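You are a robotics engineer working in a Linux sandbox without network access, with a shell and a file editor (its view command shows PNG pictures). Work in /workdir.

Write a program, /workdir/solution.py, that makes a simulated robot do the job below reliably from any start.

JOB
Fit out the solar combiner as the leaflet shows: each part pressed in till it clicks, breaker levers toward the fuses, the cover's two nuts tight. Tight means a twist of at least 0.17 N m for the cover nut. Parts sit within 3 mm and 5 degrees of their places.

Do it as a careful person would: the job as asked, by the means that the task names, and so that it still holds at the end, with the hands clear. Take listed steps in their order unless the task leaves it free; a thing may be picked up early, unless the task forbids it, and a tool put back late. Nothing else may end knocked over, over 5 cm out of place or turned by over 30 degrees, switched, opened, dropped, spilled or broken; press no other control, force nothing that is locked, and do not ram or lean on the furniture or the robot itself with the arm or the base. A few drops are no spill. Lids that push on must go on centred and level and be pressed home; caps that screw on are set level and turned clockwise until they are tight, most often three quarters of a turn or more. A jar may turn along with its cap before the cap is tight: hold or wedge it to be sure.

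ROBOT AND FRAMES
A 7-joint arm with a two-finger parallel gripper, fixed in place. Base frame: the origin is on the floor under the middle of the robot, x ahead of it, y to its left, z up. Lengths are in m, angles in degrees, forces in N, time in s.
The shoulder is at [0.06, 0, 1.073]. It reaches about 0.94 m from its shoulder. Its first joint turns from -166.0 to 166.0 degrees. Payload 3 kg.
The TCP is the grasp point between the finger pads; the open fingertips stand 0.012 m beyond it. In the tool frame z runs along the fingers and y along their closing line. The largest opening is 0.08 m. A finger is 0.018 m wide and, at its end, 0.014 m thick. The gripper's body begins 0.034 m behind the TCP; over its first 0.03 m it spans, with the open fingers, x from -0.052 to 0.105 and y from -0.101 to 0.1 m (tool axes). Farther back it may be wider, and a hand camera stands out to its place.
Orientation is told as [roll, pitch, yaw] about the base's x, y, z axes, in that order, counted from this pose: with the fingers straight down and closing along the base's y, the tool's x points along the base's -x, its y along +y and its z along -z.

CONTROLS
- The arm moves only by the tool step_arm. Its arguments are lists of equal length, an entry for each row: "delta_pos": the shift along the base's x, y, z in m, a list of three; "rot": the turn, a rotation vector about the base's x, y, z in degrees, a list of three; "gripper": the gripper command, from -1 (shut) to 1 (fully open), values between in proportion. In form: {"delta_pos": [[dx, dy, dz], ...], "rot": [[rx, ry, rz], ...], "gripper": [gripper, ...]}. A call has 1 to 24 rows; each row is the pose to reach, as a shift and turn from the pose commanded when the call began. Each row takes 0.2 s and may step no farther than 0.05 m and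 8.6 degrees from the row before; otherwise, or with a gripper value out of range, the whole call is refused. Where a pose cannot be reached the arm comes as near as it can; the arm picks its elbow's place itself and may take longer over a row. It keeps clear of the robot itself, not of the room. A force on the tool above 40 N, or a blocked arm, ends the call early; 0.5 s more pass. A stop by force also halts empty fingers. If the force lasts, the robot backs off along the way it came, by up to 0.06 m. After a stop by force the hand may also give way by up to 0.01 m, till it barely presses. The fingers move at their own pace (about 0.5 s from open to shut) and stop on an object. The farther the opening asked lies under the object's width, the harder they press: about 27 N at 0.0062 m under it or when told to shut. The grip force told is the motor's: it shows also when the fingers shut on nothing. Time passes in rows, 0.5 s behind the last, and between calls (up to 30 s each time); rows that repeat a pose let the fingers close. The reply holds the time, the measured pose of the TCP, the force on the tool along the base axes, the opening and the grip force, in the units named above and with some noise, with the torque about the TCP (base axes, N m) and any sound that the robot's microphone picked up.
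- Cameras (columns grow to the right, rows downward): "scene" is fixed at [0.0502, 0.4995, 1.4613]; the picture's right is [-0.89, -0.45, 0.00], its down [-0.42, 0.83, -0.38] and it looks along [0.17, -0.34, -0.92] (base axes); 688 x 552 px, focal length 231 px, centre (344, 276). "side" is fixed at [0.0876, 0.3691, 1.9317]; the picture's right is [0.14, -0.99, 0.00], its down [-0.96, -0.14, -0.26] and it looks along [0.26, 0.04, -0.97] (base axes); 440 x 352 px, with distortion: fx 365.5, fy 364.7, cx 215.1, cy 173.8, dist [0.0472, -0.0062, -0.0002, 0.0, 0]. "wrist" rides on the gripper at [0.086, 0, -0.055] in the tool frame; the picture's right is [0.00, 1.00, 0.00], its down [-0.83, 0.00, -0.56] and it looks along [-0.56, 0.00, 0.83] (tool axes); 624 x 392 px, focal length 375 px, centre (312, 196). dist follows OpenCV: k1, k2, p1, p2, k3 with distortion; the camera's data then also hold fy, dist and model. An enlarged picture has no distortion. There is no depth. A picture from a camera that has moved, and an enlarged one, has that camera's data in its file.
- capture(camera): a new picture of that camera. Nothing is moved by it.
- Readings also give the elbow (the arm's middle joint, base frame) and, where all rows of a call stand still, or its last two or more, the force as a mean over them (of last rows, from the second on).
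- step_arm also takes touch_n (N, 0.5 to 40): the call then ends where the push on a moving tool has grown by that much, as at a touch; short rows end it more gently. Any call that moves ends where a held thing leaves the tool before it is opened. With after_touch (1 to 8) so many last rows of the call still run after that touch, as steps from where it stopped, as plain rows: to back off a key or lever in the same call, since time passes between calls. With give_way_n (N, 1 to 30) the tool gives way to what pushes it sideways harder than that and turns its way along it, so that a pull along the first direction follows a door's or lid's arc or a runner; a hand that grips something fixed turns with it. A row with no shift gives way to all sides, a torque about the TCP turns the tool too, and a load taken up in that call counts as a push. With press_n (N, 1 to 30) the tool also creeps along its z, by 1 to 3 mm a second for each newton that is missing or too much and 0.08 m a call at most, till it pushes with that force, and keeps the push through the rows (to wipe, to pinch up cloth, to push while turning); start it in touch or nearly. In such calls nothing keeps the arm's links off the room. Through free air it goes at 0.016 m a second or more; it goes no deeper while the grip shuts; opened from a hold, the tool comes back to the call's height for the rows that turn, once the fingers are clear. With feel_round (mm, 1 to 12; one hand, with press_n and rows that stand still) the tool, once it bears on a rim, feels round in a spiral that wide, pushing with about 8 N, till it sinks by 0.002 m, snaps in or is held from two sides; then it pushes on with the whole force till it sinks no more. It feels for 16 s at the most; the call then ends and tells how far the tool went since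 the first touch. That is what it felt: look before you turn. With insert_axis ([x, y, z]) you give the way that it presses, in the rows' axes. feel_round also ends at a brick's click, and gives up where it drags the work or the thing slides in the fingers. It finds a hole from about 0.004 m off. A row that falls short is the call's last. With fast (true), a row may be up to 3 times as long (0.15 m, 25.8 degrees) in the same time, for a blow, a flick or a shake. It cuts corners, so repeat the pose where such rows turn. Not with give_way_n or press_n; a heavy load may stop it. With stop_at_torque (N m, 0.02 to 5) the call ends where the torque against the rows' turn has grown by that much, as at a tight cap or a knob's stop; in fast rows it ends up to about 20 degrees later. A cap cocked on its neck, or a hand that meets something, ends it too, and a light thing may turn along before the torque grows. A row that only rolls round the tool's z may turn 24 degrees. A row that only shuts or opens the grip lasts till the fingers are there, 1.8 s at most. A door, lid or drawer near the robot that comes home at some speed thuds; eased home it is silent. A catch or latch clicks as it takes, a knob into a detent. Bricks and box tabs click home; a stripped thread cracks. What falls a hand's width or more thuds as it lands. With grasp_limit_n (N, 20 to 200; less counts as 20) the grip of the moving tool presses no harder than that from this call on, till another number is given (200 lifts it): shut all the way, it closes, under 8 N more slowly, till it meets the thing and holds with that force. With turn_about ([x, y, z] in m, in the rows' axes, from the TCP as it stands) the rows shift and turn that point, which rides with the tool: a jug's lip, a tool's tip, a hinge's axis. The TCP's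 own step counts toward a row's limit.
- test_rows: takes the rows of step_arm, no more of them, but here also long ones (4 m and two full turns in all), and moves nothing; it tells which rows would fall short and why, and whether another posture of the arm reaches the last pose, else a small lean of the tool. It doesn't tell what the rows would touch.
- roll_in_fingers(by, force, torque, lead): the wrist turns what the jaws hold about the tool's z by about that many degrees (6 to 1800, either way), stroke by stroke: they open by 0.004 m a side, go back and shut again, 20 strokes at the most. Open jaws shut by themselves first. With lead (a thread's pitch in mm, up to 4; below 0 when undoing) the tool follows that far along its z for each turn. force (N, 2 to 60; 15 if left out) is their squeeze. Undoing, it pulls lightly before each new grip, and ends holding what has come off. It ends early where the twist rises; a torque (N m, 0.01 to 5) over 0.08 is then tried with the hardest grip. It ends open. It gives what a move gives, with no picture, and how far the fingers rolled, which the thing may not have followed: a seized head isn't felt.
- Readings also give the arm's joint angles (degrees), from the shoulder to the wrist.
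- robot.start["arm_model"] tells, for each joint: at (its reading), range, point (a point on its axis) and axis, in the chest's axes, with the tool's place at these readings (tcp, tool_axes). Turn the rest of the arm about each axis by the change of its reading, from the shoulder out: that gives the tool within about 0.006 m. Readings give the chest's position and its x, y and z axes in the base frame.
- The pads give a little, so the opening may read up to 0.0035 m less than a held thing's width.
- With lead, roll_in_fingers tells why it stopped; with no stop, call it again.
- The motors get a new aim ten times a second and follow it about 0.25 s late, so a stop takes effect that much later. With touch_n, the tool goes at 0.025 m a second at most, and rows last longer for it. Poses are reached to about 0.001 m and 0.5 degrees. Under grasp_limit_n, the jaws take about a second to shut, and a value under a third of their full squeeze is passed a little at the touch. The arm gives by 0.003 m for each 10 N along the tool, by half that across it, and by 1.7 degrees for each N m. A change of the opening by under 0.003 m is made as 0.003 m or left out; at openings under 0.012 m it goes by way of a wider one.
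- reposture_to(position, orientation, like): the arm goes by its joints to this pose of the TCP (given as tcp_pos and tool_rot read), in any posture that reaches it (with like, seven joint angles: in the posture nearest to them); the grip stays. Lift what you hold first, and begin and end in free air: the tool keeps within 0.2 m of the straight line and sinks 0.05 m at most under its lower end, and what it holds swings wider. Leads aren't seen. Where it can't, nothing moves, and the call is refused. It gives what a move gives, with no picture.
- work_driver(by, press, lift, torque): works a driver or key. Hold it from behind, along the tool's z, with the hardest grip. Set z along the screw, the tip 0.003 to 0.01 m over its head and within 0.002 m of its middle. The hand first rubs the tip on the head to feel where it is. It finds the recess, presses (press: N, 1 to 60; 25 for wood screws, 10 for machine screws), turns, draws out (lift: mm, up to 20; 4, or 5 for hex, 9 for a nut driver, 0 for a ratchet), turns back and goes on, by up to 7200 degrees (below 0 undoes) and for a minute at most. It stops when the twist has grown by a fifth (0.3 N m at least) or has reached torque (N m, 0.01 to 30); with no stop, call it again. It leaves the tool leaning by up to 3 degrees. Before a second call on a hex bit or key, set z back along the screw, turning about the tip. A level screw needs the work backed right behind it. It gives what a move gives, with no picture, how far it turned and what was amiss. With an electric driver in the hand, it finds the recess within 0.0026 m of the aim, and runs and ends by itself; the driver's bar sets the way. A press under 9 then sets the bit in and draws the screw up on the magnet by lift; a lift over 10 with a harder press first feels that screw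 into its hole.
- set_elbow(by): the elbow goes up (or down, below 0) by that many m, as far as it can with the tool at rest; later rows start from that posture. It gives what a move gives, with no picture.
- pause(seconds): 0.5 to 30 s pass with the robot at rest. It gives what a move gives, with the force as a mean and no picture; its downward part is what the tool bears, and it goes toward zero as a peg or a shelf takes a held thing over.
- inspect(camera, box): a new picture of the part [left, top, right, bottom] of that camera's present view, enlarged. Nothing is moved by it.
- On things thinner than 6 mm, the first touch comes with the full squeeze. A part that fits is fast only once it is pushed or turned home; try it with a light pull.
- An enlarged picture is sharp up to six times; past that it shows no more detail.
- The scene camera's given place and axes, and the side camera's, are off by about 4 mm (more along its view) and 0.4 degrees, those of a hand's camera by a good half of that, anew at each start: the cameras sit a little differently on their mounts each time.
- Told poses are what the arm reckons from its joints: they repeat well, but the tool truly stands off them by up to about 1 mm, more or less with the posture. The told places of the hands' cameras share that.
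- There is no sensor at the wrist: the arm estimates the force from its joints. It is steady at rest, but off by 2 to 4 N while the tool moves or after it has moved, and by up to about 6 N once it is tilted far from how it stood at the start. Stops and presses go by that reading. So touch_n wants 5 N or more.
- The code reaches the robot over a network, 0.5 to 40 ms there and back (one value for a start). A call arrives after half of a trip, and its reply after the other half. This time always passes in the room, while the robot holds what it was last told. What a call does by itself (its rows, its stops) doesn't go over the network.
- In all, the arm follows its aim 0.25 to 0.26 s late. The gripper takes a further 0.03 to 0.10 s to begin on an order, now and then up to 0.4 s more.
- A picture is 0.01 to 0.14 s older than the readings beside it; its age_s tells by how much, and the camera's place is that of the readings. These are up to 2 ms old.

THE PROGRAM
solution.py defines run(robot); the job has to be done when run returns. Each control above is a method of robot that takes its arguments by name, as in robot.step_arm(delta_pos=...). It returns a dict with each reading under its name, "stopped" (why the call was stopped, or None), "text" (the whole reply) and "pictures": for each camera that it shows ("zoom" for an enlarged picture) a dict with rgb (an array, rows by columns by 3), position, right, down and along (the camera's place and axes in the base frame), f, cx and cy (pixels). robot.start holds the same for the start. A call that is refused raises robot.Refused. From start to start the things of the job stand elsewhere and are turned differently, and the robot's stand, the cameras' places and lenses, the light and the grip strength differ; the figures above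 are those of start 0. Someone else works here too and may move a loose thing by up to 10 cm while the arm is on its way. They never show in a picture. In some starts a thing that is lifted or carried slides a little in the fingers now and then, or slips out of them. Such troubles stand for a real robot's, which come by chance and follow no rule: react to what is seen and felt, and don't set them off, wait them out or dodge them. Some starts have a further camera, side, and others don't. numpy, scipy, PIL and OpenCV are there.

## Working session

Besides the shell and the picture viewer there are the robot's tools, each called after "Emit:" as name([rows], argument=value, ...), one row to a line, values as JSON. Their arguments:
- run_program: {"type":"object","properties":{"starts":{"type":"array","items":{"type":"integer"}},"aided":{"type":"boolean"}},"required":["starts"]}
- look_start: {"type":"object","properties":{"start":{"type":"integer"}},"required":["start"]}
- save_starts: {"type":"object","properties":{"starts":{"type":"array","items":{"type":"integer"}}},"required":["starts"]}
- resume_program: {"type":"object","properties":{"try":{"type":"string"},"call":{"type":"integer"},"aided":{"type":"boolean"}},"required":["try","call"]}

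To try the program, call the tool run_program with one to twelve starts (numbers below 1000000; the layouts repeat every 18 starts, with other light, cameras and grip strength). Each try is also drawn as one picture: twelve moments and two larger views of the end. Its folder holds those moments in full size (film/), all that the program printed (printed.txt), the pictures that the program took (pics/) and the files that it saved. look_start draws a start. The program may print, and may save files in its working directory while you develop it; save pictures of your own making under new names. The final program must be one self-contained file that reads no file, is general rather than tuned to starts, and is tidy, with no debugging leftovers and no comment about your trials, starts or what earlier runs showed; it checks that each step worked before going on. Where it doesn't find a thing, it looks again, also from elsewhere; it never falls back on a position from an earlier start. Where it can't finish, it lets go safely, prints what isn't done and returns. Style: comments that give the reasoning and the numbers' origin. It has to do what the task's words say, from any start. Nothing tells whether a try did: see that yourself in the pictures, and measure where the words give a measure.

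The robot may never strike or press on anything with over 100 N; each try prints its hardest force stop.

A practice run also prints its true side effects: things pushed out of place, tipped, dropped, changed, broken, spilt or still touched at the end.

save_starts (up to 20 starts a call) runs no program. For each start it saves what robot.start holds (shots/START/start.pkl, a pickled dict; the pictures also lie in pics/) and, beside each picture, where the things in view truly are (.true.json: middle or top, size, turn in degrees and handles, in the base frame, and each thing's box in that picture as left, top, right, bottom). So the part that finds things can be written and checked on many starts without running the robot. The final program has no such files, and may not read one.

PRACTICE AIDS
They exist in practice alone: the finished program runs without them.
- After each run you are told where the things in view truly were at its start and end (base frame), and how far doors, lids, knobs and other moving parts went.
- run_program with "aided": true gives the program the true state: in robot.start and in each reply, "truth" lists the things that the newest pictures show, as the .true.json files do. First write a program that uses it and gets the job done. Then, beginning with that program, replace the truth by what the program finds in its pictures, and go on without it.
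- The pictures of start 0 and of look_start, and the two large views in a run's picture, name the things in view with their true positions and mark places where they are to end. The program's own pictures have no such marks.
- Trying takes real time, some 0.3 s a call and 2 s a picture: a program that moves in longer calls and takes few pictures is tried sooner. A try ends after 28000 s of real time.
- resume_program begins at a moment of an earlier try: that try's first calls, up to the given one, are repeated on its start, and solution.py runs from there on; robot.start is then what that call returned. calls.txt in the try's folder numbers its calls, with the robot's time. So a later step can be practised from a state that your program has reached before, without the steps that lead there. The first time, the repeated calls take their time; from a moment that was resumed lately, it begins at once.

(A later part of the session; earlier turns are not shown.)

```bash
cd /workdir && cat src/a_head.py src/b_kin.py src/c_shape.py
```

```text
"""Fits out the solar combiner in the leaflet's order.

Surge plugs (red, green, red), breakers, comb bar, fuses (blue, yellow, yellow,
blue), fuse guard, clear cover, cover nuts.

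Everything is located by fitting edge models to the hand camera's pictures. Just
before a part goes in, part and box are measured in one picture, so the errors of
the camera and of the arm cancel and a slide in the fingers is allowed for.

Poses are 4 x 4 matrices. Lengths are in m (shapes are given in mm), angles in degrees.
"""
import functools
import itertools
import re

import cv2
import numpy as np
from scipy.spatial import ConvexHull
from scipy.spatial.transform import Rotation

MM = 0.001
UP = np.array([0.0, 0.0, 1.0])
TABLE_Z = 0.740  # height of the bench top


class Trouble(Exception):
    """A step did not work out; the message says what was seen or felt."""


# ---------------------------------------------------------------- poses

def pose(position=(0, 0, 0), axes=np.eye(3)):
    out = np.eye(4)
    out[:3, :3], out[:3, 3] = axes, position
    return out


def shift(x=0.0, y=0.0, z=0.0):
    return pose((x, y, z))


def turn(axis, degrees):
    i, j = {'x': (1, 2), 'y': (2, 0), 'z': (0, 1)}[axis]
    out, c, s = np.eye(4), np.cos(np.radians(degrees)), np.sin(np.radians(degrees))
    out[i, i], out[i, j], out[j, i], out[j, j] = c, -s, s, c
    return out


def twist(v):
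    """Pose from a shift (m) and a rotation vector (rad)."""
    return pose(v[:3], Rotation.from_rotvec(v[3:6]).as_matrix())


def inverse(p):
    return pose(-p[:3, :3].T @ p[:3, 3], p[:3, :3].T)


def apply(p, points):
    return np.asarray(points, float) @ p[:3, :3].T + p[:3, 3]


def heading(v):
    return float(np.degrees(np.arctan2(v[1], v[0])))


def wrap(degrees, period=360.0):
    return (degrees + period / 2) % period - period / 2


def turn_between(a, b):
    """Rotation vector (degrees, base axes) that takes pose a to pose b."""
    return Rotation.from_matrix(b[:3, :3] @ a[:3, :3].T).as_rotvec(degrees=True)


def apart(a, b):
    """Distance and angle between two poses."""
    return float(np.linalg.norm(a[:3, 3] - b[:3, 3])), float(np.linalg.norm(turn_between(a, b)))


def raised(p, by):
    return shift(z=by) @ p


def at_height(p, z):
    return raised(p, z - p[2, 3])


FINGERS_DOWN = turn('y', 180)


def tool_pose(position, yaw, lean=0.0):
    """Fingers down. A lean above 0 lifts the camera's side, about the closing line."""
    return pose(position) @ turn('z', yaw) @ turn('y', lean) @ FINGERS_DOWN


def tool_yaw(p):
    return heading(p[:3, 1]) - 90


# ---------------------------------------------------------------- kinematics

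STRAIGHT_ELBOW = 27.0  # the fourth joint's reading


class Chain:
    """The arm's joints as robot.start tells them; used to plan what can be reached."""

    def __init__(self, start):
        model = start['arm_model']
        chest = pose(start['chest position'], np.array(start['chest axes']).T)
        self.zero = np.array(model['at'], float)
        self.low, self.high = np.array(model['range'], float).T
        self.points = apply(chest, model['point'])
        self.axes = np.array(model['axis']) @ chest[:3, :3].T
        self.axes /= np.linalg.norm(self.axes, axis=1)[:, None]
        self.tool = chest @ pose(model['tcp'], Rotation.from_matrix(np.array(model['tool_axes']).T).as_matrix())
        self.shoulder = self.points[0]
        self.skew = np.array([np.cross(np.eye(3), a) for a in self.axes])

    def forward(self, joints):
        """The tool's pose, and a point on and the axis of each joint."""
        angle = np.radians(joints - self.zero)[:, None, None]
        turns = np.eye(3) + np.sin(angle) * self.skew + (1 - np.cos(angle)) * (self.skew @ self.skew)
        axes, position = np.eye(3), np.zeros(3)
        points, lines = np.empty((7, 3)), np.empty((7, 3))
        for k in range(7):
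            points[k], lines[k] = axes @ self.points[k] + position, axes @ self.axes[k]
            axes = axes @ turns[k]
            position = points[k] - axes @ self.points[k]
        return pose(position, axes) @ self.tool, points, lines

    def bearing(self, p):
        return heading(p[:3, 3] - self.shoulder)

    def too_far(self, goal):
        """The stretched arm spans 0.72 m; its last joint lies 0.088 m beyond that and 0.21 m behind the TCP."""
        return np.linalg.norm(goal[:3, 3] - 0.21 * goal[:3, 2] - self.shoulder) > 0.81

    def solve(self, goal, spare=6.0, wrist=55.0):
        """Joint angles for a pose, elbow up and `spare` degrees inside each limit, or None."""
        bearing = self.bearing(goal)
        roll = wrap(bearing - tool_yaw(goal) + 45) - 45  # the last joint's range is centred on -45
        joints = np.array([bearing, 25, 0, 100, 0, wrist, roll], float)
        low, high = self.low + spare, self.high - spare
        low[3] = STRAIGHT_ELBOW + 9
        low[2], high[2] = -20.0, 20.0  # the elbow is to stay up
        for _ in range(0 if self.too_far(goal) else 16):
            now, points, lines = self.forward(joints)
            miss = np.r_[goal[:3, 3] - now[:3, 3], 0.3 * np.radians(turn_between(now, goal))]
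            if np.linalg.norm(miss) < 3e-4:
                return joints
            jacobian = np.r_[np.cross(lines, now[:3, 3] - points).T, 0.3 * lines.T]
            jacobian[:, 2] *= 0.3  # swing the elbow sideways only where that is needed
            damping = min(2e-4, 1e-6 + miss @ miss)  # eased near the goal, or a straight wrist would take long
            step = jacobian.T @ np.linalg.solve(jacobian @ jacobian.T + damping * np.eye(6), miss)
            step[2] *= 0.3
            step = np.degrees(step)
            joints = np.clip(joints + step * min(1.0, 25 / np.abs(step).max()), low, high)
        return self.solve(goal, spare, -15.0) if wrist > 0 and joints[5] < 10 else None  # try the wrist bent back

    def stiff_wristed(self, joints, targets):
        """Poses by which the TCP gets to these points, one after the other, by the first four joints alone."""
        poses = [self.forward(joints)[0]]
        for target in targets:
            for _ in range(25):
                now, points, lines = self.forward(joints)
                miss = target - now[:3, 3]
                if np.linalg.norm(miss) < 0.01:
                    break
                jacobian = np.cross(lines[:4], now[:3, 3] - points[:4]).T
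                step = np.degrees(np.linalg.lstsq(jacobian, miss * min(1.0, 0.02 / np.linalg.norm(miss)), rcond=0.05)[0])
                eased = np.clip(joints, self.low + 8, self.high - 8) - joints  # joints at their ends come off them
                joints = joints + np.r_[step * min(1.0, 5 / np.abs(step).sum()), 0, 0, 0] + np.clip(eased, -1, 1)
                joints = np.clip(joints, self.low, self.high)
                poses.append(self.forward(joints)[0])
        return poses

    def arc(self, start, goal):
        """Poses along a swing round the shoulder, turning the hand the way that keeps its last joint in range."""
        def polar(p):
            out = p[:3, 3] - self.shoulder
            bearing, yaw = heading(out), tool_yaw(p)
            tilt = Rotation.from_matrix((turn('z', -yaw) @ p @ FINGERS_DOWN)[:3, :3]).as_rotvec()
            return np.r_[np.hypot(*out[:2]), bearing, p[2, 3], wrap(yaw - bearing - 45) + 45, tilt]

        a, b = polar(start), polar(goal)
        distance, angle = apart(start, goal)
        for count in itertools.count(max(1, int(distance / 0.04), int(max(angle, abs(b[1] + b[3] - a[1] - a[3])) / 7))):
            poses = []
            for k in range(count + 1):
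                radius, bearing, z, yaw, *tilt = a + (b - a) * k / count
                poses.append(shift(*self.shoulder[:2], z) @ turn('z', bearing) @ shift(radius)
                             @ turn('z', yaw) @ twist(np.r_[0, 0, 0, tilt]) @ FINGERS_DOWN)
            if (np.max([apart(p, q) for p, q in zip(poses, poses[1:])], axis=0) < (0.04, 7.0)).all():
                return poses[1:]


# ---------------------------------------------------------------- shapes

def block(x, y, z, colour=None, bevel=(0, 0)):
    """A block from its three ranges; bevel cuts its lower and its upper rim."""
    rings = [(z[0], bevel[0]), (z[0] + bevel[0], 0), (z[1] - bevel[1], 0), (z[1], bevel[1])]
    return [(a, b, h) for h, cut in rings for a in (x[0] + cut, x[1] - cut) for b in (y[0] + cut, y[1] - cut)], colour


def round_bar(diameter, span, colour=None, centre=(0, 0), axis='z'):
    angles = np.arange(24) * np.pi / 12
    ring = np.c_[np.cos(angles), np.sin(angles)] * diameter / 2 + centre
    return [(a, b, h) if axis == 'z' else (a, h, b) for h in span for a, b in ring], colour


def joined(first, second):
    """The convex solid that spans two others."""
    return first[0] + second[0], first[1]


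def patch(x, y, z, colour=None, facing=UP):
    """A printed rectangle: a range along two axes, one number along the axis that it faces."""
    a, b, c, d = itertools.product(*(v if np.ndim(v) else (v,) for v in (x, y, z)))
    return np.array([a, b, d, c], float), colour, np.array(facing, float)


def disc(diameter, x, y, z, colour=None):
    return np.array(round_bar(diameter, (z,), centre=(x, y))[0])[::2], colour, UP


class Shape:
    """Convex solids and flat prints, with samples along their edges and on their coloured faces."""

    def __init__(self, solids, prints=(), spacing=2.5, solid_edges=True):
        self.planes, self.solids, rows, self.coats = [], [], [], {}
        for corners, colour in solids:
            hull = ConvexHull(np.unique(np.array(corners, float), axis=0) * MM)
            self.planes.append(np.unique(hull.equations.round(6), axis=0))
            self.solids.append(hull.points[hull.vertices])
            for face, others in enumerate(hull.neighbors if solid_edges else ()):
                n1 = hull.equations[face, :3]
                self._coat(colour, hull.points[hull.simplices[face]], n1)
                for k, other in enumerate(others):
                    n2 = hull.equations[other, :3]
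                    if face < other and n1 @ n2 < 0.999:
                        a, b = hull.points[np.delete(hull.simplices[face], k)]
                        rows += self._along(a, b, n1, n2, n1 @ n2 < 0.8, spacing)
        for corners, colour, normal in prints:
            for a, b in zip(corners * MM, np.roll(corners, -1, 0) * MM):
                rows += self._along(a, b, normal, normal, True, spacing)
                self._coat(colour, np.array([a, b, corners.mean(0) * MM]), normal)
        self.point, self.tangent, self.n1, self.n2, self.crease = (
            [np.array(column) for column in zip(*rows)] if rows else [None] * 5)
        self.coats = {colour: [np.array(column) for column in zip(*spots)] for colour, spots in self.coats.items()}
        self.pieces = [(np.array(part[0]) * MM, part[1]) for part in (*solids, *prints)]
        self.parts = {colour: np.concatenate([p for p, own in self.pieces if own == colour]) for colour in self.coats}
        self.corners = np.concatenate(self.solids)
        self.firsts = np.cumsum([0] + [len(s) for s in self.solids[:-1]])
        self.low, self.high = self.corners.min(0), self.corners.max(0)
        self.middle, self.radius = (self.low + self.high) / 2, np.linalg.norm(self.high - self.low) / 2

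    @staticmethod
    def _along(a, b, n1, n2, crease, spacing):
        length = np.linalg.norm(b - a)
        count = int(round(length / (spacing * MM))) or int(length > MM)
        return [(a + (b - a) * (k + 1) / (count + 1), (b - a) / length, n1, n2, crease) for k in range(count)]

    def _coat(self, colour, triangle, normal):
        area = np.linalg.norm(np.cross(triangle[1] - triangle[0], triangle[2] - triangle[0])) / 2
        if colour and area > 4 * MM * MM:
            n = int(np.clip(np.sqrt(area) / (7 * MM), 0, 4))
            shares = np.array([(i, j, n - i - j) for i in range(n + 1) for j in range(n + 1 - i)]) + 0.6
            spots = shares @ triangle / (n + 1.8)
            self.coats.setdefault(colour, []).extend((p, normal * area / len(spots)) for p in spots)

    def distance(self, points):
        """How far points (own frame) lie outside; never more than the true distance."""
        return np.min([(points @ p[:, :3].T + p[:, 3]).max(1) for p in self.planes], axis=0)

    def hides(self, points, eye, grown=-0.3 * MM):
        """Which lines of sight (own frame) pass through the shape."""
        hidden, sight = np.zeros(len(points), bool), eye - points
        nearest = np.clip(((self.middle - points) * sight).sum(1) / (sight ** 2).sum(1), 0, 1)
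        near = np.linalg.norm(points + nearest[:, None] * sight - self.middle, axis=1) < self.radius + 3 * MM
        for p in self.planes if near.any() else ():
            depth, rate = points[near] @ p[:, :3].T + p[:, 3] - grown, sight[near] @ p[:, :3].T
            when = -depth / np.where(np.abs(rate) < 1e-12, 1e-12, rate)
            enter, leave = np.where(rate < 0, when, 0).max(1), np.where(rate >= 0, when, 1).min(1)
            hidden[near] |= np.maximum(enter, 0) < np.minimum(leave, 1)
        return hidden

    def edges(self, at, eye):
        """Indices of the edge samples that show from `eye`: outline, creases and prints."""
        eye = apply(inverse(at), eye)
        sight = eye - self.point
        sight /= np.linalg.norm(sight, axis=1)[:, None]
        c1, c2 = (sight * self.n1).sum(1), (sight * self.n2).sum(1)
        index = np.flatnonzero((c1 * c2 < 0) | (self.crease & (np.minimum(c1, c2) > 0.12)))
        return index[~self.hides(self.point[index], eye)]

    def faces(self, at, eye):
        """For each colour: the points of that colour that show from `eye`, and the area that each stands for."""
        own_eye = apply(inverse(at), eye)
        for colour, (points, areas) in self.coats.items():
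            sight = own_eye - points
            weight = (sight * areas).sum(1) / np.linalg.norm(sight, axis=1)
            seen = weight > 0
            seen[seen] = ~self.hides(points[seen], own_eye)
            yield colour, apply(at, points[seen]), weight[seen]


def lowest(shape, at):
    """The height of a shape's lowest point above the bench."""
    return float((shape.corners @ at[2, :3]).min() + at[2, 3] - TABLE_Z)


def gap(first, first_at, second, second_at):
    """The clearance between two shapes, from their extents along separating axes; never more than it truly is."""
    between = inverse(first_at) @ second_at
    rough = np.linalg.norm(apply(between, second.middle) - first.middle) - first.radius - second.radius
    if rough > 0.03:
        return rough
    own, other = np.eye(3), between[:3, :3].T
    axes = np.r_[own, other, np.cross(own[:, None], other).reshape(9, 3), [apply(between, second.middle) * (1, 1, 0)]]
    length = np.linalg.norm(axes, axis=1)
    axes = axes[length > 0.01] / length[length > 0.01, None]
    a, b = first.corners @ axes.T, apply(between, second.corners) @ axes.T
    ahead = np.minimum.reduceat(b, second.firsts) - np.maximum.reduceat(a, first.firsts)[:, None]
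    behind = np.minimum.reduceat(a, first.firsts)[:, None] - np.maximum.reduceat(b, second.firsts)
    return float(np.maximum(ahead, behind).max(2).min())
```

```bash
cd /workdir && cat src/d_models.py src/e_vision.py
```

```text
# ---------------------------------------------------------------- the kit
# All sizes were measured in calibrated close-up pictures.
# The box's frame: origin on the bench under its middle, x toward the breakers, y to the rear.

FLOOR = 16.3  # the floor of the pockets, which is also the level of the colour marks
POCKET_Y, CLIP_Y = 40.0, -52.0
PLUG_POCKETS = (('red plug', -67.0), ('green plug', -45.5), ('red plug', -24.0))
BREAKER_POCKETS = (24.0, 45.5, 67.0)
FUSE_CLIPS = (('blue fuse', -48.0), ('yellow fuse', -16.0), ('yellow fuse', 16.0), ('blue fuse', 48.0))
POSTS = (-103.0, 103.0)
POST_TOP, STUD_TOP, RIM_TOP = 95.5, 106.0, 33.0


def both(half):
    return -half, half


def _box():
    marks = [(x, CLIP_Y, 12.2, 24.2, kind.split()[0]) for kind, x in FUSE_CLIPS]
    marks += [(x, 8, 16.2, 10.2, kind.split()[0]) for kind, x in PLUG_POCKETS]
    pockets = [x for _, x in PLUG_POCKETS] + list(BREAKER_POCKETS)
    marks += [(x, POCKET_Y + dy, 6.2, 8.2, 'copper') for x in pockets for dy in both(13)]
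    prints = [patch((x - w / 2, x + w / 2), (y - d / 2, y + d / 2), FLOOR, colour) for x, y, w, d, colour in marks]
    solids = [block(both(124), span, (0, RIM_TOP)) for span in ((-101, -93), (93, 101))]
    solids += [block(span, both(101), (0, RIM_TOP)) for span in ((-124, -116), (116, 124))]
    solids += [block(both(136), both(12), (0, 5)), block(both(60), (-113, -100), (0, 24))]  # fixing tabs, cable glands
    solids += [round_bar(16, (0, POST_TOP), centre=(x, 0)) for x in POSTS]
    solids += [round_bar(6, (POST_TOP, STUD_TOP), centre=(x, 0)) for x in POSTS]
    for centre, half in ((-45.5, 23), (45.5, 39.5)):  # the pockets' walls
        y, z = (POCKET_Y - half - 1.5, POCKET_Y + half + 1.5), (0, FLOOR + 11)
        solids += [block((x - 1.5, x + 1.5), y, z) for x in centre + 21.5 * np.arange(-1.5, 2)]
        solids += [block((centre - 33, centre + 33), (e - 1, e + 1), z) for e in (POCKET_Y - half, POCKET_Y + half)]
    for side in both(1):  # the clips' leaves and end stops
        y = sorted(CLIP_Y + side * np.array([15, 26]))
        solids += [block((x + dx - 1.5, x + dx + 1.5), y, (FLOOR, FLOOR + 19), 'copper')
                   for _, x in FUSE_CLIPS for dx in both(8.5)]
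        solids += [block(both(56), sorted(CLIP_Y + side * np.array([26.5, 29])), (FLOOR, FLOOR + 17), 'copper')]
    solids += [block(both(82), (-3, 83), (0, FLOOR - 0.5)), block(both(64), (-82, -22), (0, FLOOR - 0.5))]
    solids += [block(both(116), both(93), (0, 6))]
    return Shape(solids, prints, solid_edges=False)


BOX = _box()


class Kind:
    """A sort of loose thing. All its measures are given in mm.

    sign: the colour that gives it away, about how wide that patch is and where its middle lies.
    rests: the ways it can lie, likeliest first, each with the turn about the vertical after which it looks the same.
    holds: the line along which the fingers close, the width there and where the pads' middle goes; best first.
    top: where the shut fingers can push it down, and the line along which they then lie side by side.
    bulk: the room that it takes up, where that is more than what shows in pictures.
    glint: a sign for use inside the box, where its own would not stand out.
    """

    def __init__(self, name, shape, sign, rests, holds=(), top=None, bulk=None, glint=None):
        self.name, self.shape, self.bulk = name, shape, bulk or shape
        self.sign, self.sign_at = (sign[0], sign[1] * MM), np.array(sign[2]) * MM
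        colour, width, point = glint or sign
        self.glint, self.glint_at = (colour, width * MM), np.array(point) * MM
        self.rests, self.round = rests, rests[0][1] == 0
        self.holds = [(np.array(line), width * MM, np.array(point) * MM) for line, width, point in holds]
        self.top = top and (np.array(top[0]) * MM, top[1])

    def tumbles(self):
        """Ways it may come to lie after a fall, like `rests`: first the usual ones, then slanting ones, then all others."""
        downs = [v for v in itertools.product((-1, -0.4, 0, 0.4, 1), repeat=3) if np.abs(v).max() == 1]
        downs = np.array(downs) / np.linalg.norm(downs, axis=1)[:, None]
        off = np.max([downs @ rest[2, :3] for rest, _ in self.rests], axis=0)
        tilts = [(pose(axes=Rotation.align_vectors([UP], [v])[0].as_matrix()), 360) for v in downs]
        return [self.rests] + [[t for t, near in zip(tilts, off) if low < near <= high] for low, high in ((0.8, 0.99), (0.3, 0.8))]

    def resting(self, rest, position, yaw):
        """The pose in which it lies with its middle above `position`."""
        at = turn('z', yaw) @ rest
        middle = apply(at, self.shape.middle)
        return pose(np.asarray(position) - (middle[0], middle[1], apply(at, self.bulk.corners)[:, 2].min())) @ at

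    def levelled(self, at, floor):
        """The pose next to `at` in which one of its axes is vertical and it stands on the floor."""
        axis = at[:3, np.abs(at[2, :3]).argmax()]
        rest = twist(np.r_[0, 0, 0, np.cross(axis * np.sign(axis[2]), UP)]) @ pose(axes=at[:3, :3])
        return self.resting(rest, (*apply(at, self.shape.middle)[:2], floor), 0)

    def squared(self, at):
        """The same without a change in height, and only if it is nearly level; small tilts are errors of the fit."""
        if self.round and abs(at[2, 2]) < 0.99:  # any side of a nut may count as its back, any of a fuse as its top
            at = at @ turn('z', heading(-at[2]) - 90)
        if self.name.endswith('fuse'):
            at = at @ turn('y', heading(at[2, [2, 0]]))
        level = self.levelled(at, 0)
        level = raised(level, (apply(at, self.shape.middle) - apply(level, self.shape.middle))[2])
        return level if apart(level, at)[1] < 6 else at

    def unspun(self, at, before):
        """A round thing's turn about its own axis does not show, so it is kept as it was."""
        return at @ turn('z', -heading((inverse(before) @ at)[:2, 0])) if self.round else at


X, Y, Z = np.eye(3)
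UPRIGHT, UPSIDE_DOWN = np.eye(4), turn('y', 180)
ON_LEFT, ON_RIGHT, ON_BACK = turn('y', -90), turn('y', 90), turn('x', -90)


def _plug(colour):
    shape = Shape([block(both(9), both(22.5), (0, 54), colour, (1.4, 1.0))])
    rests = [(ON_LEFT, 180), (UPRIGHT, 180), (ON_BACK, 180)]
    holds = [(Y, 45, (0, 0, z)) for z in (43, 27, 11)] + [(Z, 54, (0, y, 27)) for y in (0, -12, 12)]
    holds += [(X, 18, (0, y, z)) for y, z in ((0, 43), (-12, 27), (12, 27), (0, 11))]
    holds += [(Y, 45, (0, 0, z)) for z in (50, 4)]  # by its very end, at the end of the arm's reach
    return Kind(colour + ' plug', shape, (colour, 22, (0, 0, 27)), rests, holds, ((0, 0, 54), Y))


def _fuse(colour):
    solids = [round_bar(14, both(16), colour, axis='y')]
    solids += [round_bar(14.1, span, 'plain', axis='y') for span in ((-25.4, -16), (16, 25.4))]
    holds = [(X, 14, (0, y, 3)) for y in (0, -14, 14, -25, 25)] + [(Y, 51, (x, 0, 3)) for x in (0, -6, 6)]
    return Kind(colour + ' fuse', Shape(solids), (colour, 7, (0, 0, 0)), [(UPRIGHT, 180)], holds, ((0, 0, 7), Y))


def _breaker():  # the lever is on its -y side, the hole for the comb on its +y side
    solids = [block(both(9), both(39), (0, 44.5), 'pale', (1.8, 0)), block(both(9), both(22.5), (44.5, 67), 'pale'),
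              block(both(5.8), (-16.3, -7.2), (67, 74), 'blue', (0, 0.6))]
    rests = [(UPRIGHT, 360), (ON_LEFT, 360), (ON_RIGHT, 360)]
    holds = [(Y, 45, (0, 0, 58)), (Y, 45, (0, 0, 63)), (X, 18, (0, 0, 57)), (Z, 67, (0, 9, 33))]
    holds += [(Z, 44.5, (0, y, 22)) for y in both(33)]
    shape = Shape(solids, [disc(6.5, 0, 31, 44.5)])
    return Kind('breaker', shape, ('blue', 7, (0, -12, 71)), rests, holds, ((0, 9, 67), Y))


def _comb():
    solids = [block(both(28.8), both(6), (10, 23.3), 'dark'), block(both(9.75), both(5.9), (23.3, 43), 'dark')]
    solids += [round_bar(4, (0.5, 10), centre=(x, 0)) for x in (-21.5, 0, 21.5)]
    stripes = [patch(both(27.5), y, (11.5, 15.9), 'copper', (0, np.sign(y), 0)) for y in both(6)]
    holds = [(X, 19.5, (0, 0, 41)), (X, 19.5, (0, 0, 35)), (X, 58, (0, 0, 17)), (Z, 43, (0, 0, 21.5)), (Y, 12, (0, 0, 33))]
    shape = Shape(solids, stripes, 2.0)
    return Kind('comb bar', shape, ('dark', 12, (0, 0, 25)), [(ON_BACK, 360)], holds, ((0, 0, 43), X),
                glint=('copper', 5, (0, 0, 14)))


def _nut():
    shape = Shape([round_bar(14.7, (0, 9.3), 'dark'), round_bar(21.8, (9.3, 23.8), 'dark')])
    holds = [(turn('z', angle)[:3, 0], 22, (0, 0, 17)) for angle in range(0, 180, 30)] + [(Z, 24, (0, 0, 12))]
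    return Kind('cover nut', shape, ('dark', 12, (0, 0, 15)), [(UPRIGHT, 0), (UPSIDE_DOWN, 0), (ON_BACK, 360)], holds)


def _guard():
    solids = [block(both(68.8), both(33), (0, 33.4), 'orange'), block(both(24.5), both(5), (33.4, 51.8), 'orange')]
    holds = [(X, 49, (0, 0, 44)), (X, 49, (0, 0, 48)), (Y, 10, (0, 0, 44))] + [(Y, 66, (x, 0, 25)) for x in both(50)]
    shape = Shape(solids, spacing=4)
    return Kind('fuse guard', shape, ('orange', 60, (0, 0, 30)), [(UPRIGHT, 180)], holds, ((0, 0, 52), X))


def _cover():  # only its handle shows well
    handle = block(both(49.8), both(15), (74, 94.5))
    shape = Shape([handle], [patch(both(45), both(14.5), 94.5, 'yellow')], 3)
    bulk = Shape([handle, block(both(124), both(101), (0, 75))], solid_edges=False)
    return Kind('clear cover', shape, ('yellow', 36, (0, 0, 94.5)), [(UPRIGHT, 180)], [(Y, 30, (0, 0, 86))], bulk=bulk)


def _board():  # two tall ribs at one end; those between the fuses are low
    ribs = [block((x - 4, x + 4), both(29), (BOARD_TOP, 19)) for x in (76, 90)]
    shape = Shape([block(both(110), both(32), (0, BOARD_TOP), 'wood')], spacing=4)
    bulk = Shape([block(both(110), both(32), (0, 11))] + ribs, solid_edges=False)
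    return Kind('fuse board', shape, ('wood', 90, (50, 0, BOARD_TOP)), [(UPRIGHT, 360)], bulk=bulk)


BOARD_TOP = 8.0
KINDS = {kind.name: kind for kind in (_guard(), _cover(), _board(), _plug('red'), _plug('green'),
                                      _fuse('blue'), _fuse('yellow'), _breaker(), _nut(), _comb())}

# The leaflet leans back from its lower edge; in its frame y runs up the sheet and z stands out of it.
LEAFLET = Shape([block(both(210), (0, 328), (-6, 0))], solid_edges=False)
LEAFLET_LEAN = turn('x', 54)


class Step:
    """One part and its place in the box (mm).

    entry: how far above its seat it first meets the box. spins: the turns at which it fits.
    inside: the height above its seat under which it is known to have gone in. push: the force (N) to put it in with.
    short: how far above its seat the fingers must let go, to push it home from above afterwards.
    lean: how far the hand may lean meanwhile.
    """

    def __init__(self, name, place, entry, inside, push=26, spins=(0, 180), short=0.0, lean=25):
        self.kind, self.push, self.lean = KINDS[name], push, lean
        self.entry, self.inside, self.short = entry * MM, inside * MM, short * MM
        self.seats = [pose(np.array(place) * MM) @ turn('z', spin) for spin in spins]


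STEPS = ([Step(name, (x, POCKET_Y, FLOOR), 12, 5) for name, x in PLUG_POCKETS]
         + [Step('breaker', (x, POCKET_Y, FLOOR - 0.3), 12, 5, spins=(0,)) for x in BREAKER_POCKETS]
         + [Step('comb bar', (BREAKER_POCKETS[1], POCKET_Y + 31, FLOOR + 34.2), 10, 7.5, push=8, short=5.5, lean=46)]
         + [Step(name, (x, CLIP_Y, FLOOR + 10.3), 16, 4) for name, x in FUSE_CLIPS]
         + [Step('fuse guard', (0, CLIP_Y, 5.7), 30, 4), Step('clear cover', (0, 0, 26.4), 9, 3, push=15)]
         + [Step('cover nut', (x, 0, 101), 10, 12, push=7, spins=range(0, 360, 30), lean=2) for x in POSTS])


# ---------------------------------------------------------------- pictures

def ramp(value, low, high):
    return np.clip((value - low) / (high - low), 0, 1)


def grey_of(rgb):
    """The colour cast: the median tint of the pixels that are nearly grey, as most of the room is."""
    pixels = np.asarray(rgb, np.float32)[::3, ::3].reshape(-1, 3) + 1
    tint = pixels / pixels.mean(1, keepdims=True)
    plain = (np.ptp(tint, axis=1) < 0.3) & (pixels.mean(1) > 25) & (pixels.max(1) < 245)
    return np.median(tint[plain], axis=0) if plain.sum() > 50 else np.ones(3, np.float32)


# The kit's colours in the plane (log red/green, log green/blue): hue, its spread and the least strength.
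HUES = {'red': (0, 12, 0.20), 'orange': (40, 12, 0.42), 'copper': (40, 15, 0.12), 'wood': (51, 10, 0.14),
        'yellow': (79, 9, 0.26), 'green': (139, 20, 0.12), 'blue': (-115, 20, 0.12)}


class Picture:
    """A picture with its camera. `mount` corrects the told camera pose, in the camera's own axes.

    blockers: (shape, pose) of what stands in the way of the view.
    """

    def __init__(self, data, mount=np.eye(4), grey=None, blockers=()):
        axes = Rotation.from_matrix(np.c_[data['right'], data['down'], data['along']]).as_matrix()
        self.told = pose(data['position'], axes)
        self.focus = np.array([data['f'], data.get('fy', data['f'])])
        self.centre = np.array([data['cx'], data['cy']]) - 0.5
        self.bend = data.get('dist', (0, 0))[:2]
        self.rgb = cv2.GaussianBlur(np.asarray(data['rgb'], np.float32), (0, 0), 0.8)
        self.grey = grey_of(self.rgb) if grey is None else grey
        self.size = np.array(self.rgb.shape[1::-1])
        self.blockers, self.line_maps = list(blockers), {}
        self.remount(mount)

    def remount(self, mount):
        self.pose = self.told @ mount
        self.eye = self.pose[:3, 3]

    def project(self, points):
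        local = (np.asarray(points) - self.eye) @ self.pose[:3, :3]
        flat = local[..., :2] / np.maximum(local[..., 2:], 1e-3)
        r2 = np.minimum((flat ** 2).sum(-1, keepdims=True), 2.0)
        return flat * (1 + self.bend[0] * r2 + self.bend[1] * r2 ** 2) * self.focus + self.centre

    def point_at(self, pixel, z):
        """Where the hand camera's line of sight through a pixel has height z."""
        ray = self.pose[:3, :3] @ np.r_[(pixel - self.centre) / self.focus, 1]
        return self.eye + ray * (z - self.eye[2]) / min(ray[2], -0.05)

    def scale(self, points):
        """Pixels per metre at these points."""
        return self.focus[0] / np.maximum((np.asarray(points) - self.eye) @ self.pose[:3, 2], 1e-3)

    def shows(self, pixels, border=2):
        return ((pixels >= border) & (pixels <= self.size - 1 - border)).all(-1)

    def sample(self, pixels, image):
        grid = np.clip(pixels, -9, 9999).astype(np.float32).reshape(-1, pixels.shape[-2], 2)
        values = cv2.remap(image, grid, None, cv2.INTER_LINEAR, borderMode=cv2.BORDER_REPLICATE)
        return values.reshape(pixels.shape[:-1] + values.shape[2:])

    def unblocked(self, points, blockers=()):
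        seen = self.shows(self.project(points), 4)
        for shape, where in self.blockers + list(blockers):
            back = inverse(where)
            seen[seen] = ~shape.hides(apply(back, points[seen]), apply(back, self.eye), grown=1.5 * MM)
        return seen

    def share_seen(self, shape, at, blockers=()):
        """The share of a shape's edges that nothing hides."""
        return self.unblocked(apply(at, shape.point[shape.edges(at, self.eye)]), blockers).mean()

    def colours(self):
        """How much each pixel looks like each of the kit's colours, 0 to 1."""
        logs = np.log(self.rgb / self.grey + 12).astype(np.float32)  # the offset calms the grain in dark places
        warm, sunny = logs[..., 0] - logs[..., 1], logs[..., 1] - logs[..., 2]
        hue, strength = np.degrees(np.arctan2(sunny, warm)), np.hypot(warm, sunny)
        maps = {name: ramp(np.abs(wrap(hue - middle)), spread + 9, spread) * ramp(strength, least, least + 0.12)
                for name, (middle, spread, least) in HUES.items()}
        maps['wood'] *= ramp(strength, 0.62, 0.52)
        maps['plain'] = ramp(strength, 0.24, 0.12)
        # Dark and pale are told against the surroundings, since the light falls off along the bench.
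        light = logs.mean(2)
        around = cv2.medianBlur(cv2.resize(light * 40, None, fx=0.25, fy=0.25).astype(np.uint8), 31)
        light -= cv2.resize(around, tuple(self.size)).astype(np.float32) / 40
        maps['dark'] = maps['plain'] * ramp(light, -0.12, -0.40)
        maps['pale'] = maps['plain'] * ramp(light, -0.60, 0.15)
        return maps

    def lines(self, colour):
        """The direction of edges as a vector at twice their angle, about 1 long on the sharpest edge nearby."""
        if colour not in self.line_maps:
            layers = np.dstack([np.sqrt(self.rgb + 8), cv2.GaussianBlur(self.colours[colour], (0, 0), 0.8) * 2.5])
            dx, dy = (cv2.Sobel(layers, -1, *order) / 8 for order in ((1, 0), (0, 1)))
            xx, yy, xy = (dx * dx).sum(2), (dy * dy).sum(2), (dx * dy).sum(2)
            sharpest = cv2.dilate(xx + yy, np.ones((5, 5), np.uint8)) + 0.25 ** 2
            self.line_maps[colour] = 1.4 * cv2.GaussianBlur(np.dstack([xx - yy, 2 * xy]) / sharpest[..., None], (0, 0), 1)
        return self.line_maps[colour]

    def outside(self, shapes, colour=None):
        """A map that is 0 on and just around these shapes, or their pieces of one colour, and 1 elsewhere."""
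        free = np.ones(self.rgb.shape[:2], np.float32)
        for shape, at in shapes:
            for corners in [corners for corners, own in shape.pieces if colour in (None, own)]:
                outline = cv2.convexHull(self.project(apply(at, corners)).clip(-5000, 5000).round().astype(np.int32))
                cv2.fillConvexPoly(free, outline, 0)
                cv2.polylines(free, [outline], True, 0, 5)
        return free

    def colour_match(self, shape, at, offsets=np.zeros((1, 2)), blockers=()):
        """How well a shape's colours are borne out (0 to 1), for each of some shifts in pixels."""
        matches = []
        for colour, points, weight in shape.faces(at, self.eye):
            seen = self.unblocked(points, blockers)
            if seen.any():
                values = self.sample(self.project(points[seen]) + offsets[:, None], self.colours[colour])
                matches.append(values @ weight[seen] / weight[seen].sum())
        return np.mean(matches, axis=0) if matches else np.zeros(len(offsets))

    def line_match(self, shape, at, offsets, colour):
        """How well a shape's edges are borne out (0 to 1), for each of some shifts in pixels."""
        index = shape.edges(at, self.eye)[::2]
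        points = apply(at, shape.point[index])
        pixels = self.project(points)
        dx, dy = (self.project(points + shape.tangent[index] @ at[:3, :3].T * MM) - pixels).T
        wanted = np.c_[dy * dy - dx * dx, -2 * dx * dy] * (self.shows(pixels) / (dx * dx + dy * dy + 1e-9))[:, None]
        found = self.sample(pixels + offsets[:, None], self.lines(colour)).reshape(len(offsets), -1)
        return (found @ wanted.ravel().astype(np.float32)).clip(0) / len(index)

    def outline_match(self, shape, at, offsets, colour):
        """How well a colour stops at the outline of a shape's part of that colour (0 to 1), for each shift."""
        outline = cv2.convexHull(self.project(apply(at, shape.parts[colour])).astype(np.float32))[:, 0]
        sides = np.roll(outline, -1, 0) - outline
        lengths = np.linalg.norm(sides, axis=1) + 1e-6
        ends = np.cumsum(lengths)
        along = (np.arange(32) + 0.5) / 32 * ends[-1]
        k = np.searchsorted(ends, along)
        pixels = outline[k] + sides[k] * (1 + (along - ends[k]) / lengths[k])[:, None]
        outward = 2 * sides[k, ::-1] * (1, -1) / lengths[k, None]
        inner, outer = (self.sample(pixels + side * outward + offsets[:, None], self.colours[colour]) for side in both(1))
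        return (inner - outer).mean(1).clip(0)

    def likeliest(self, shape, poses, span, colour):
        """Tries these poses, each slid by up to `span` m along the bench. Returns the few that match best."""
        scale = self.scale(apply(poses[0], shape.middle))
        steps = np.linspace(-span, span, 2 * int(span / max(2 * MM, 1.5 / scale)) + 3) * scale
        offsets = np.array(list(itertools.product(steps, steps)))
        scores = [self.line_match(shape, at, offsets, colour) for at in poses]
        if colour != 'dark':  # shadows run on from dark things
            scores = [(score + self.outline_match(shape, at, offsets, colour)) / 2 for score, at in zip(scores, poses)]
        finds = []
        for score, at in sorted(zip(scores, poses), key=lambda pair: -pair[0].max())[:6]:
            likely = np.argsort(-score)[:30]
            score = score[likely] * (0.3 + 0.7 * self.colour_match(shape, at, offsets[likely]))
            finds += [(value, at, offsets[k]) for value, k in zip(score, likely)]
        finds.sort(key=lambda find: -find[0])
        chosen = []
        for value, at, offset in finds:
            if value < max(0.15, 0.8 * finds[0][0]) or len(chosen) == 3:
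                break
            middle = apply(at, shape.middle)
            at = pose(self.point_at(self.project(middle) + offset, middle[2]) - middle) @ at
            if all(np.abs(apply(at - other, shape.corners)).max() > 3.5 * MM for other in chosen):
                chosen.append(at)
        return chosen

    def spread_out(self, colour, width, free):
        """A colour's map, blurred to suit patches `width` m wide; the same with a peak on each patch; and the blur."""
        sigma = 0.4 * width * self.scale(self.point_at(self.centre, TABLE_Z))
        level = cv2.GaussianBlur(self.colours[colour] * free * self.outside(self.blockers), (0, 0), sigma)
        return level, level + cv2.GaussianBlur(level, (0, 0), 1.5 * sigma), sigma

    def patches(self, colour, width, known):
        """The middles (pixels) of patches of a colour, about `width` m wide or more, that no known shape explains."""
        level, height, sigma = self.spread_out(colour, width, self.outside(known))
        window = np.ones((2 * int(2 * sigma) + 1,) * 2, np.uint8)
        rows, columns = np.nonzero((height >= cv2.dilate(height, window)) & (level > 0.3))
        return np.c_[columns, rows][np.argsort(-level[rows, columns])].astype(float)


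BOX_MATCH = 0.75  # the box's marks match by 0.9 and more, other things by 0.6 at most


def spot_box(picture):
    """Looks for the box's row of colour marks. Returns how well it matches (0 to 1) and the box's pose."""
    step = 2.5 * MM
    xs, ys = np.arange(-0.5, 1.0, step), np.arange(-1.0, 1.0, step)
    pixels = picture.project(np.dstack(np.broadcast_arrays(xs[None], ys[:, None], TABLE_Z + FLOOR * MM)))
    maps = {colour: cv2.GaussianBlur(picture.sample(pixels, picture.colours[colour]) * picture.shows(pixels), (0, 0), 1.2)
            for colour in ('red', 'green', 'blue', 'yellow', 'plain')}  # blurred, so that the best match is a peak
    marks = [(kind.split()[0], x, CLIP_Y + dy, 1.0) for kind, x in FUSE_CLIPS for dy in both(5)]
    marks += [(kind.split()[0], x, 8, 1.0) for kind, x in PLUG_POCKETS]
    marks += [('plain', x, CLIP_Y, 0.5) for x in (-80, -32, 0, 32, 80)] + [('plain', x, -12, 0.5) for x in (-40, 0, 40)]
    rows, columns = np.nonzero(maps['yellow'] > 0.3)
    best = (0.0, np.eye(4))
    for yaw in range(0, 360, 3) if len(rows) else ():
        for anchor in both(16):  # either yellow mark
            score = 0
            for colour, x, y, weight in marks:
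                dx, dy, _ = np.round(apply(turn('z', yaw), [x - anchor, y - CLIP_Y, 0]) * MM / step).astype(int)
                score = score + weight * maps[colour][np.clip(rows + dy, 0, len(ys) - 1),
                                                      np.clip(columns + dx, 0, len(xs) - 1)]
            k = np.argmax(score)
            match = float(score[k]) / sum(mark[3] for mark in marks)
            if match > best[0]:
                best = (match, shift(xs[columns[k]], ys[rows[k]], TABLE_Z) @ turn('z', yaw)
                        @ shift(-anchor * MM, -CLIP_Y * MM))
    return best


def spot_leaflet(pictures, box):
    """Looks behind the box for a sheet that is lighter than the bench. Returns how well it matches, and its pose."""
    along, up = np.linspace(-195, 195, 20), np.linspace(20, 150, 6)
    inside, outside = (np.array([(x, bottom, 0) for x in along] + [(x, y, 0) for x in both(side) for y in up]) * MM
                       for bottom, side in ((6, 203), (-14, 222)))
    places = np.array(list(itertools.product(range(-300, 301, 10), range(120, 330, 6), [0]))) * MM
    lights = [np.where(p.outside(p.blockers + [(BOX, box)]), np.log(p.rgb.mean(2) + 12), np.nan) for p in pictures]
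    lights = [cv2.copyMakeBorder(light[1:-1, 1:-1], 1, 1, 1, 1, cv2.BORDER_CONSTANT, value=np.nan) for light in lights]
    best = (0.0, None)
    for yaw in range(-30, 31, 2):
        leaning = turn('z', yaw) @ LEAFLET_LEAN
        points = [apply(box, places[:, None] + apply(leaning, side)) for side in (inside, outside)]
        step = np.array([p.sample(p.project(points[0]), light) - p.sample(p.project(points[1]), light)
                         for p, light in zip(pictures, lights)])
        score = (np.nansum((step / 0.3).clip(-1, 1), axis=0) / np.isfinite(step).sum(0).clip(1)).mean(1)
        if score.max() > best[0]:
            best = (float(score.max()), box @ pose(places[score.argmax()]) @ leaning)
    return best
```

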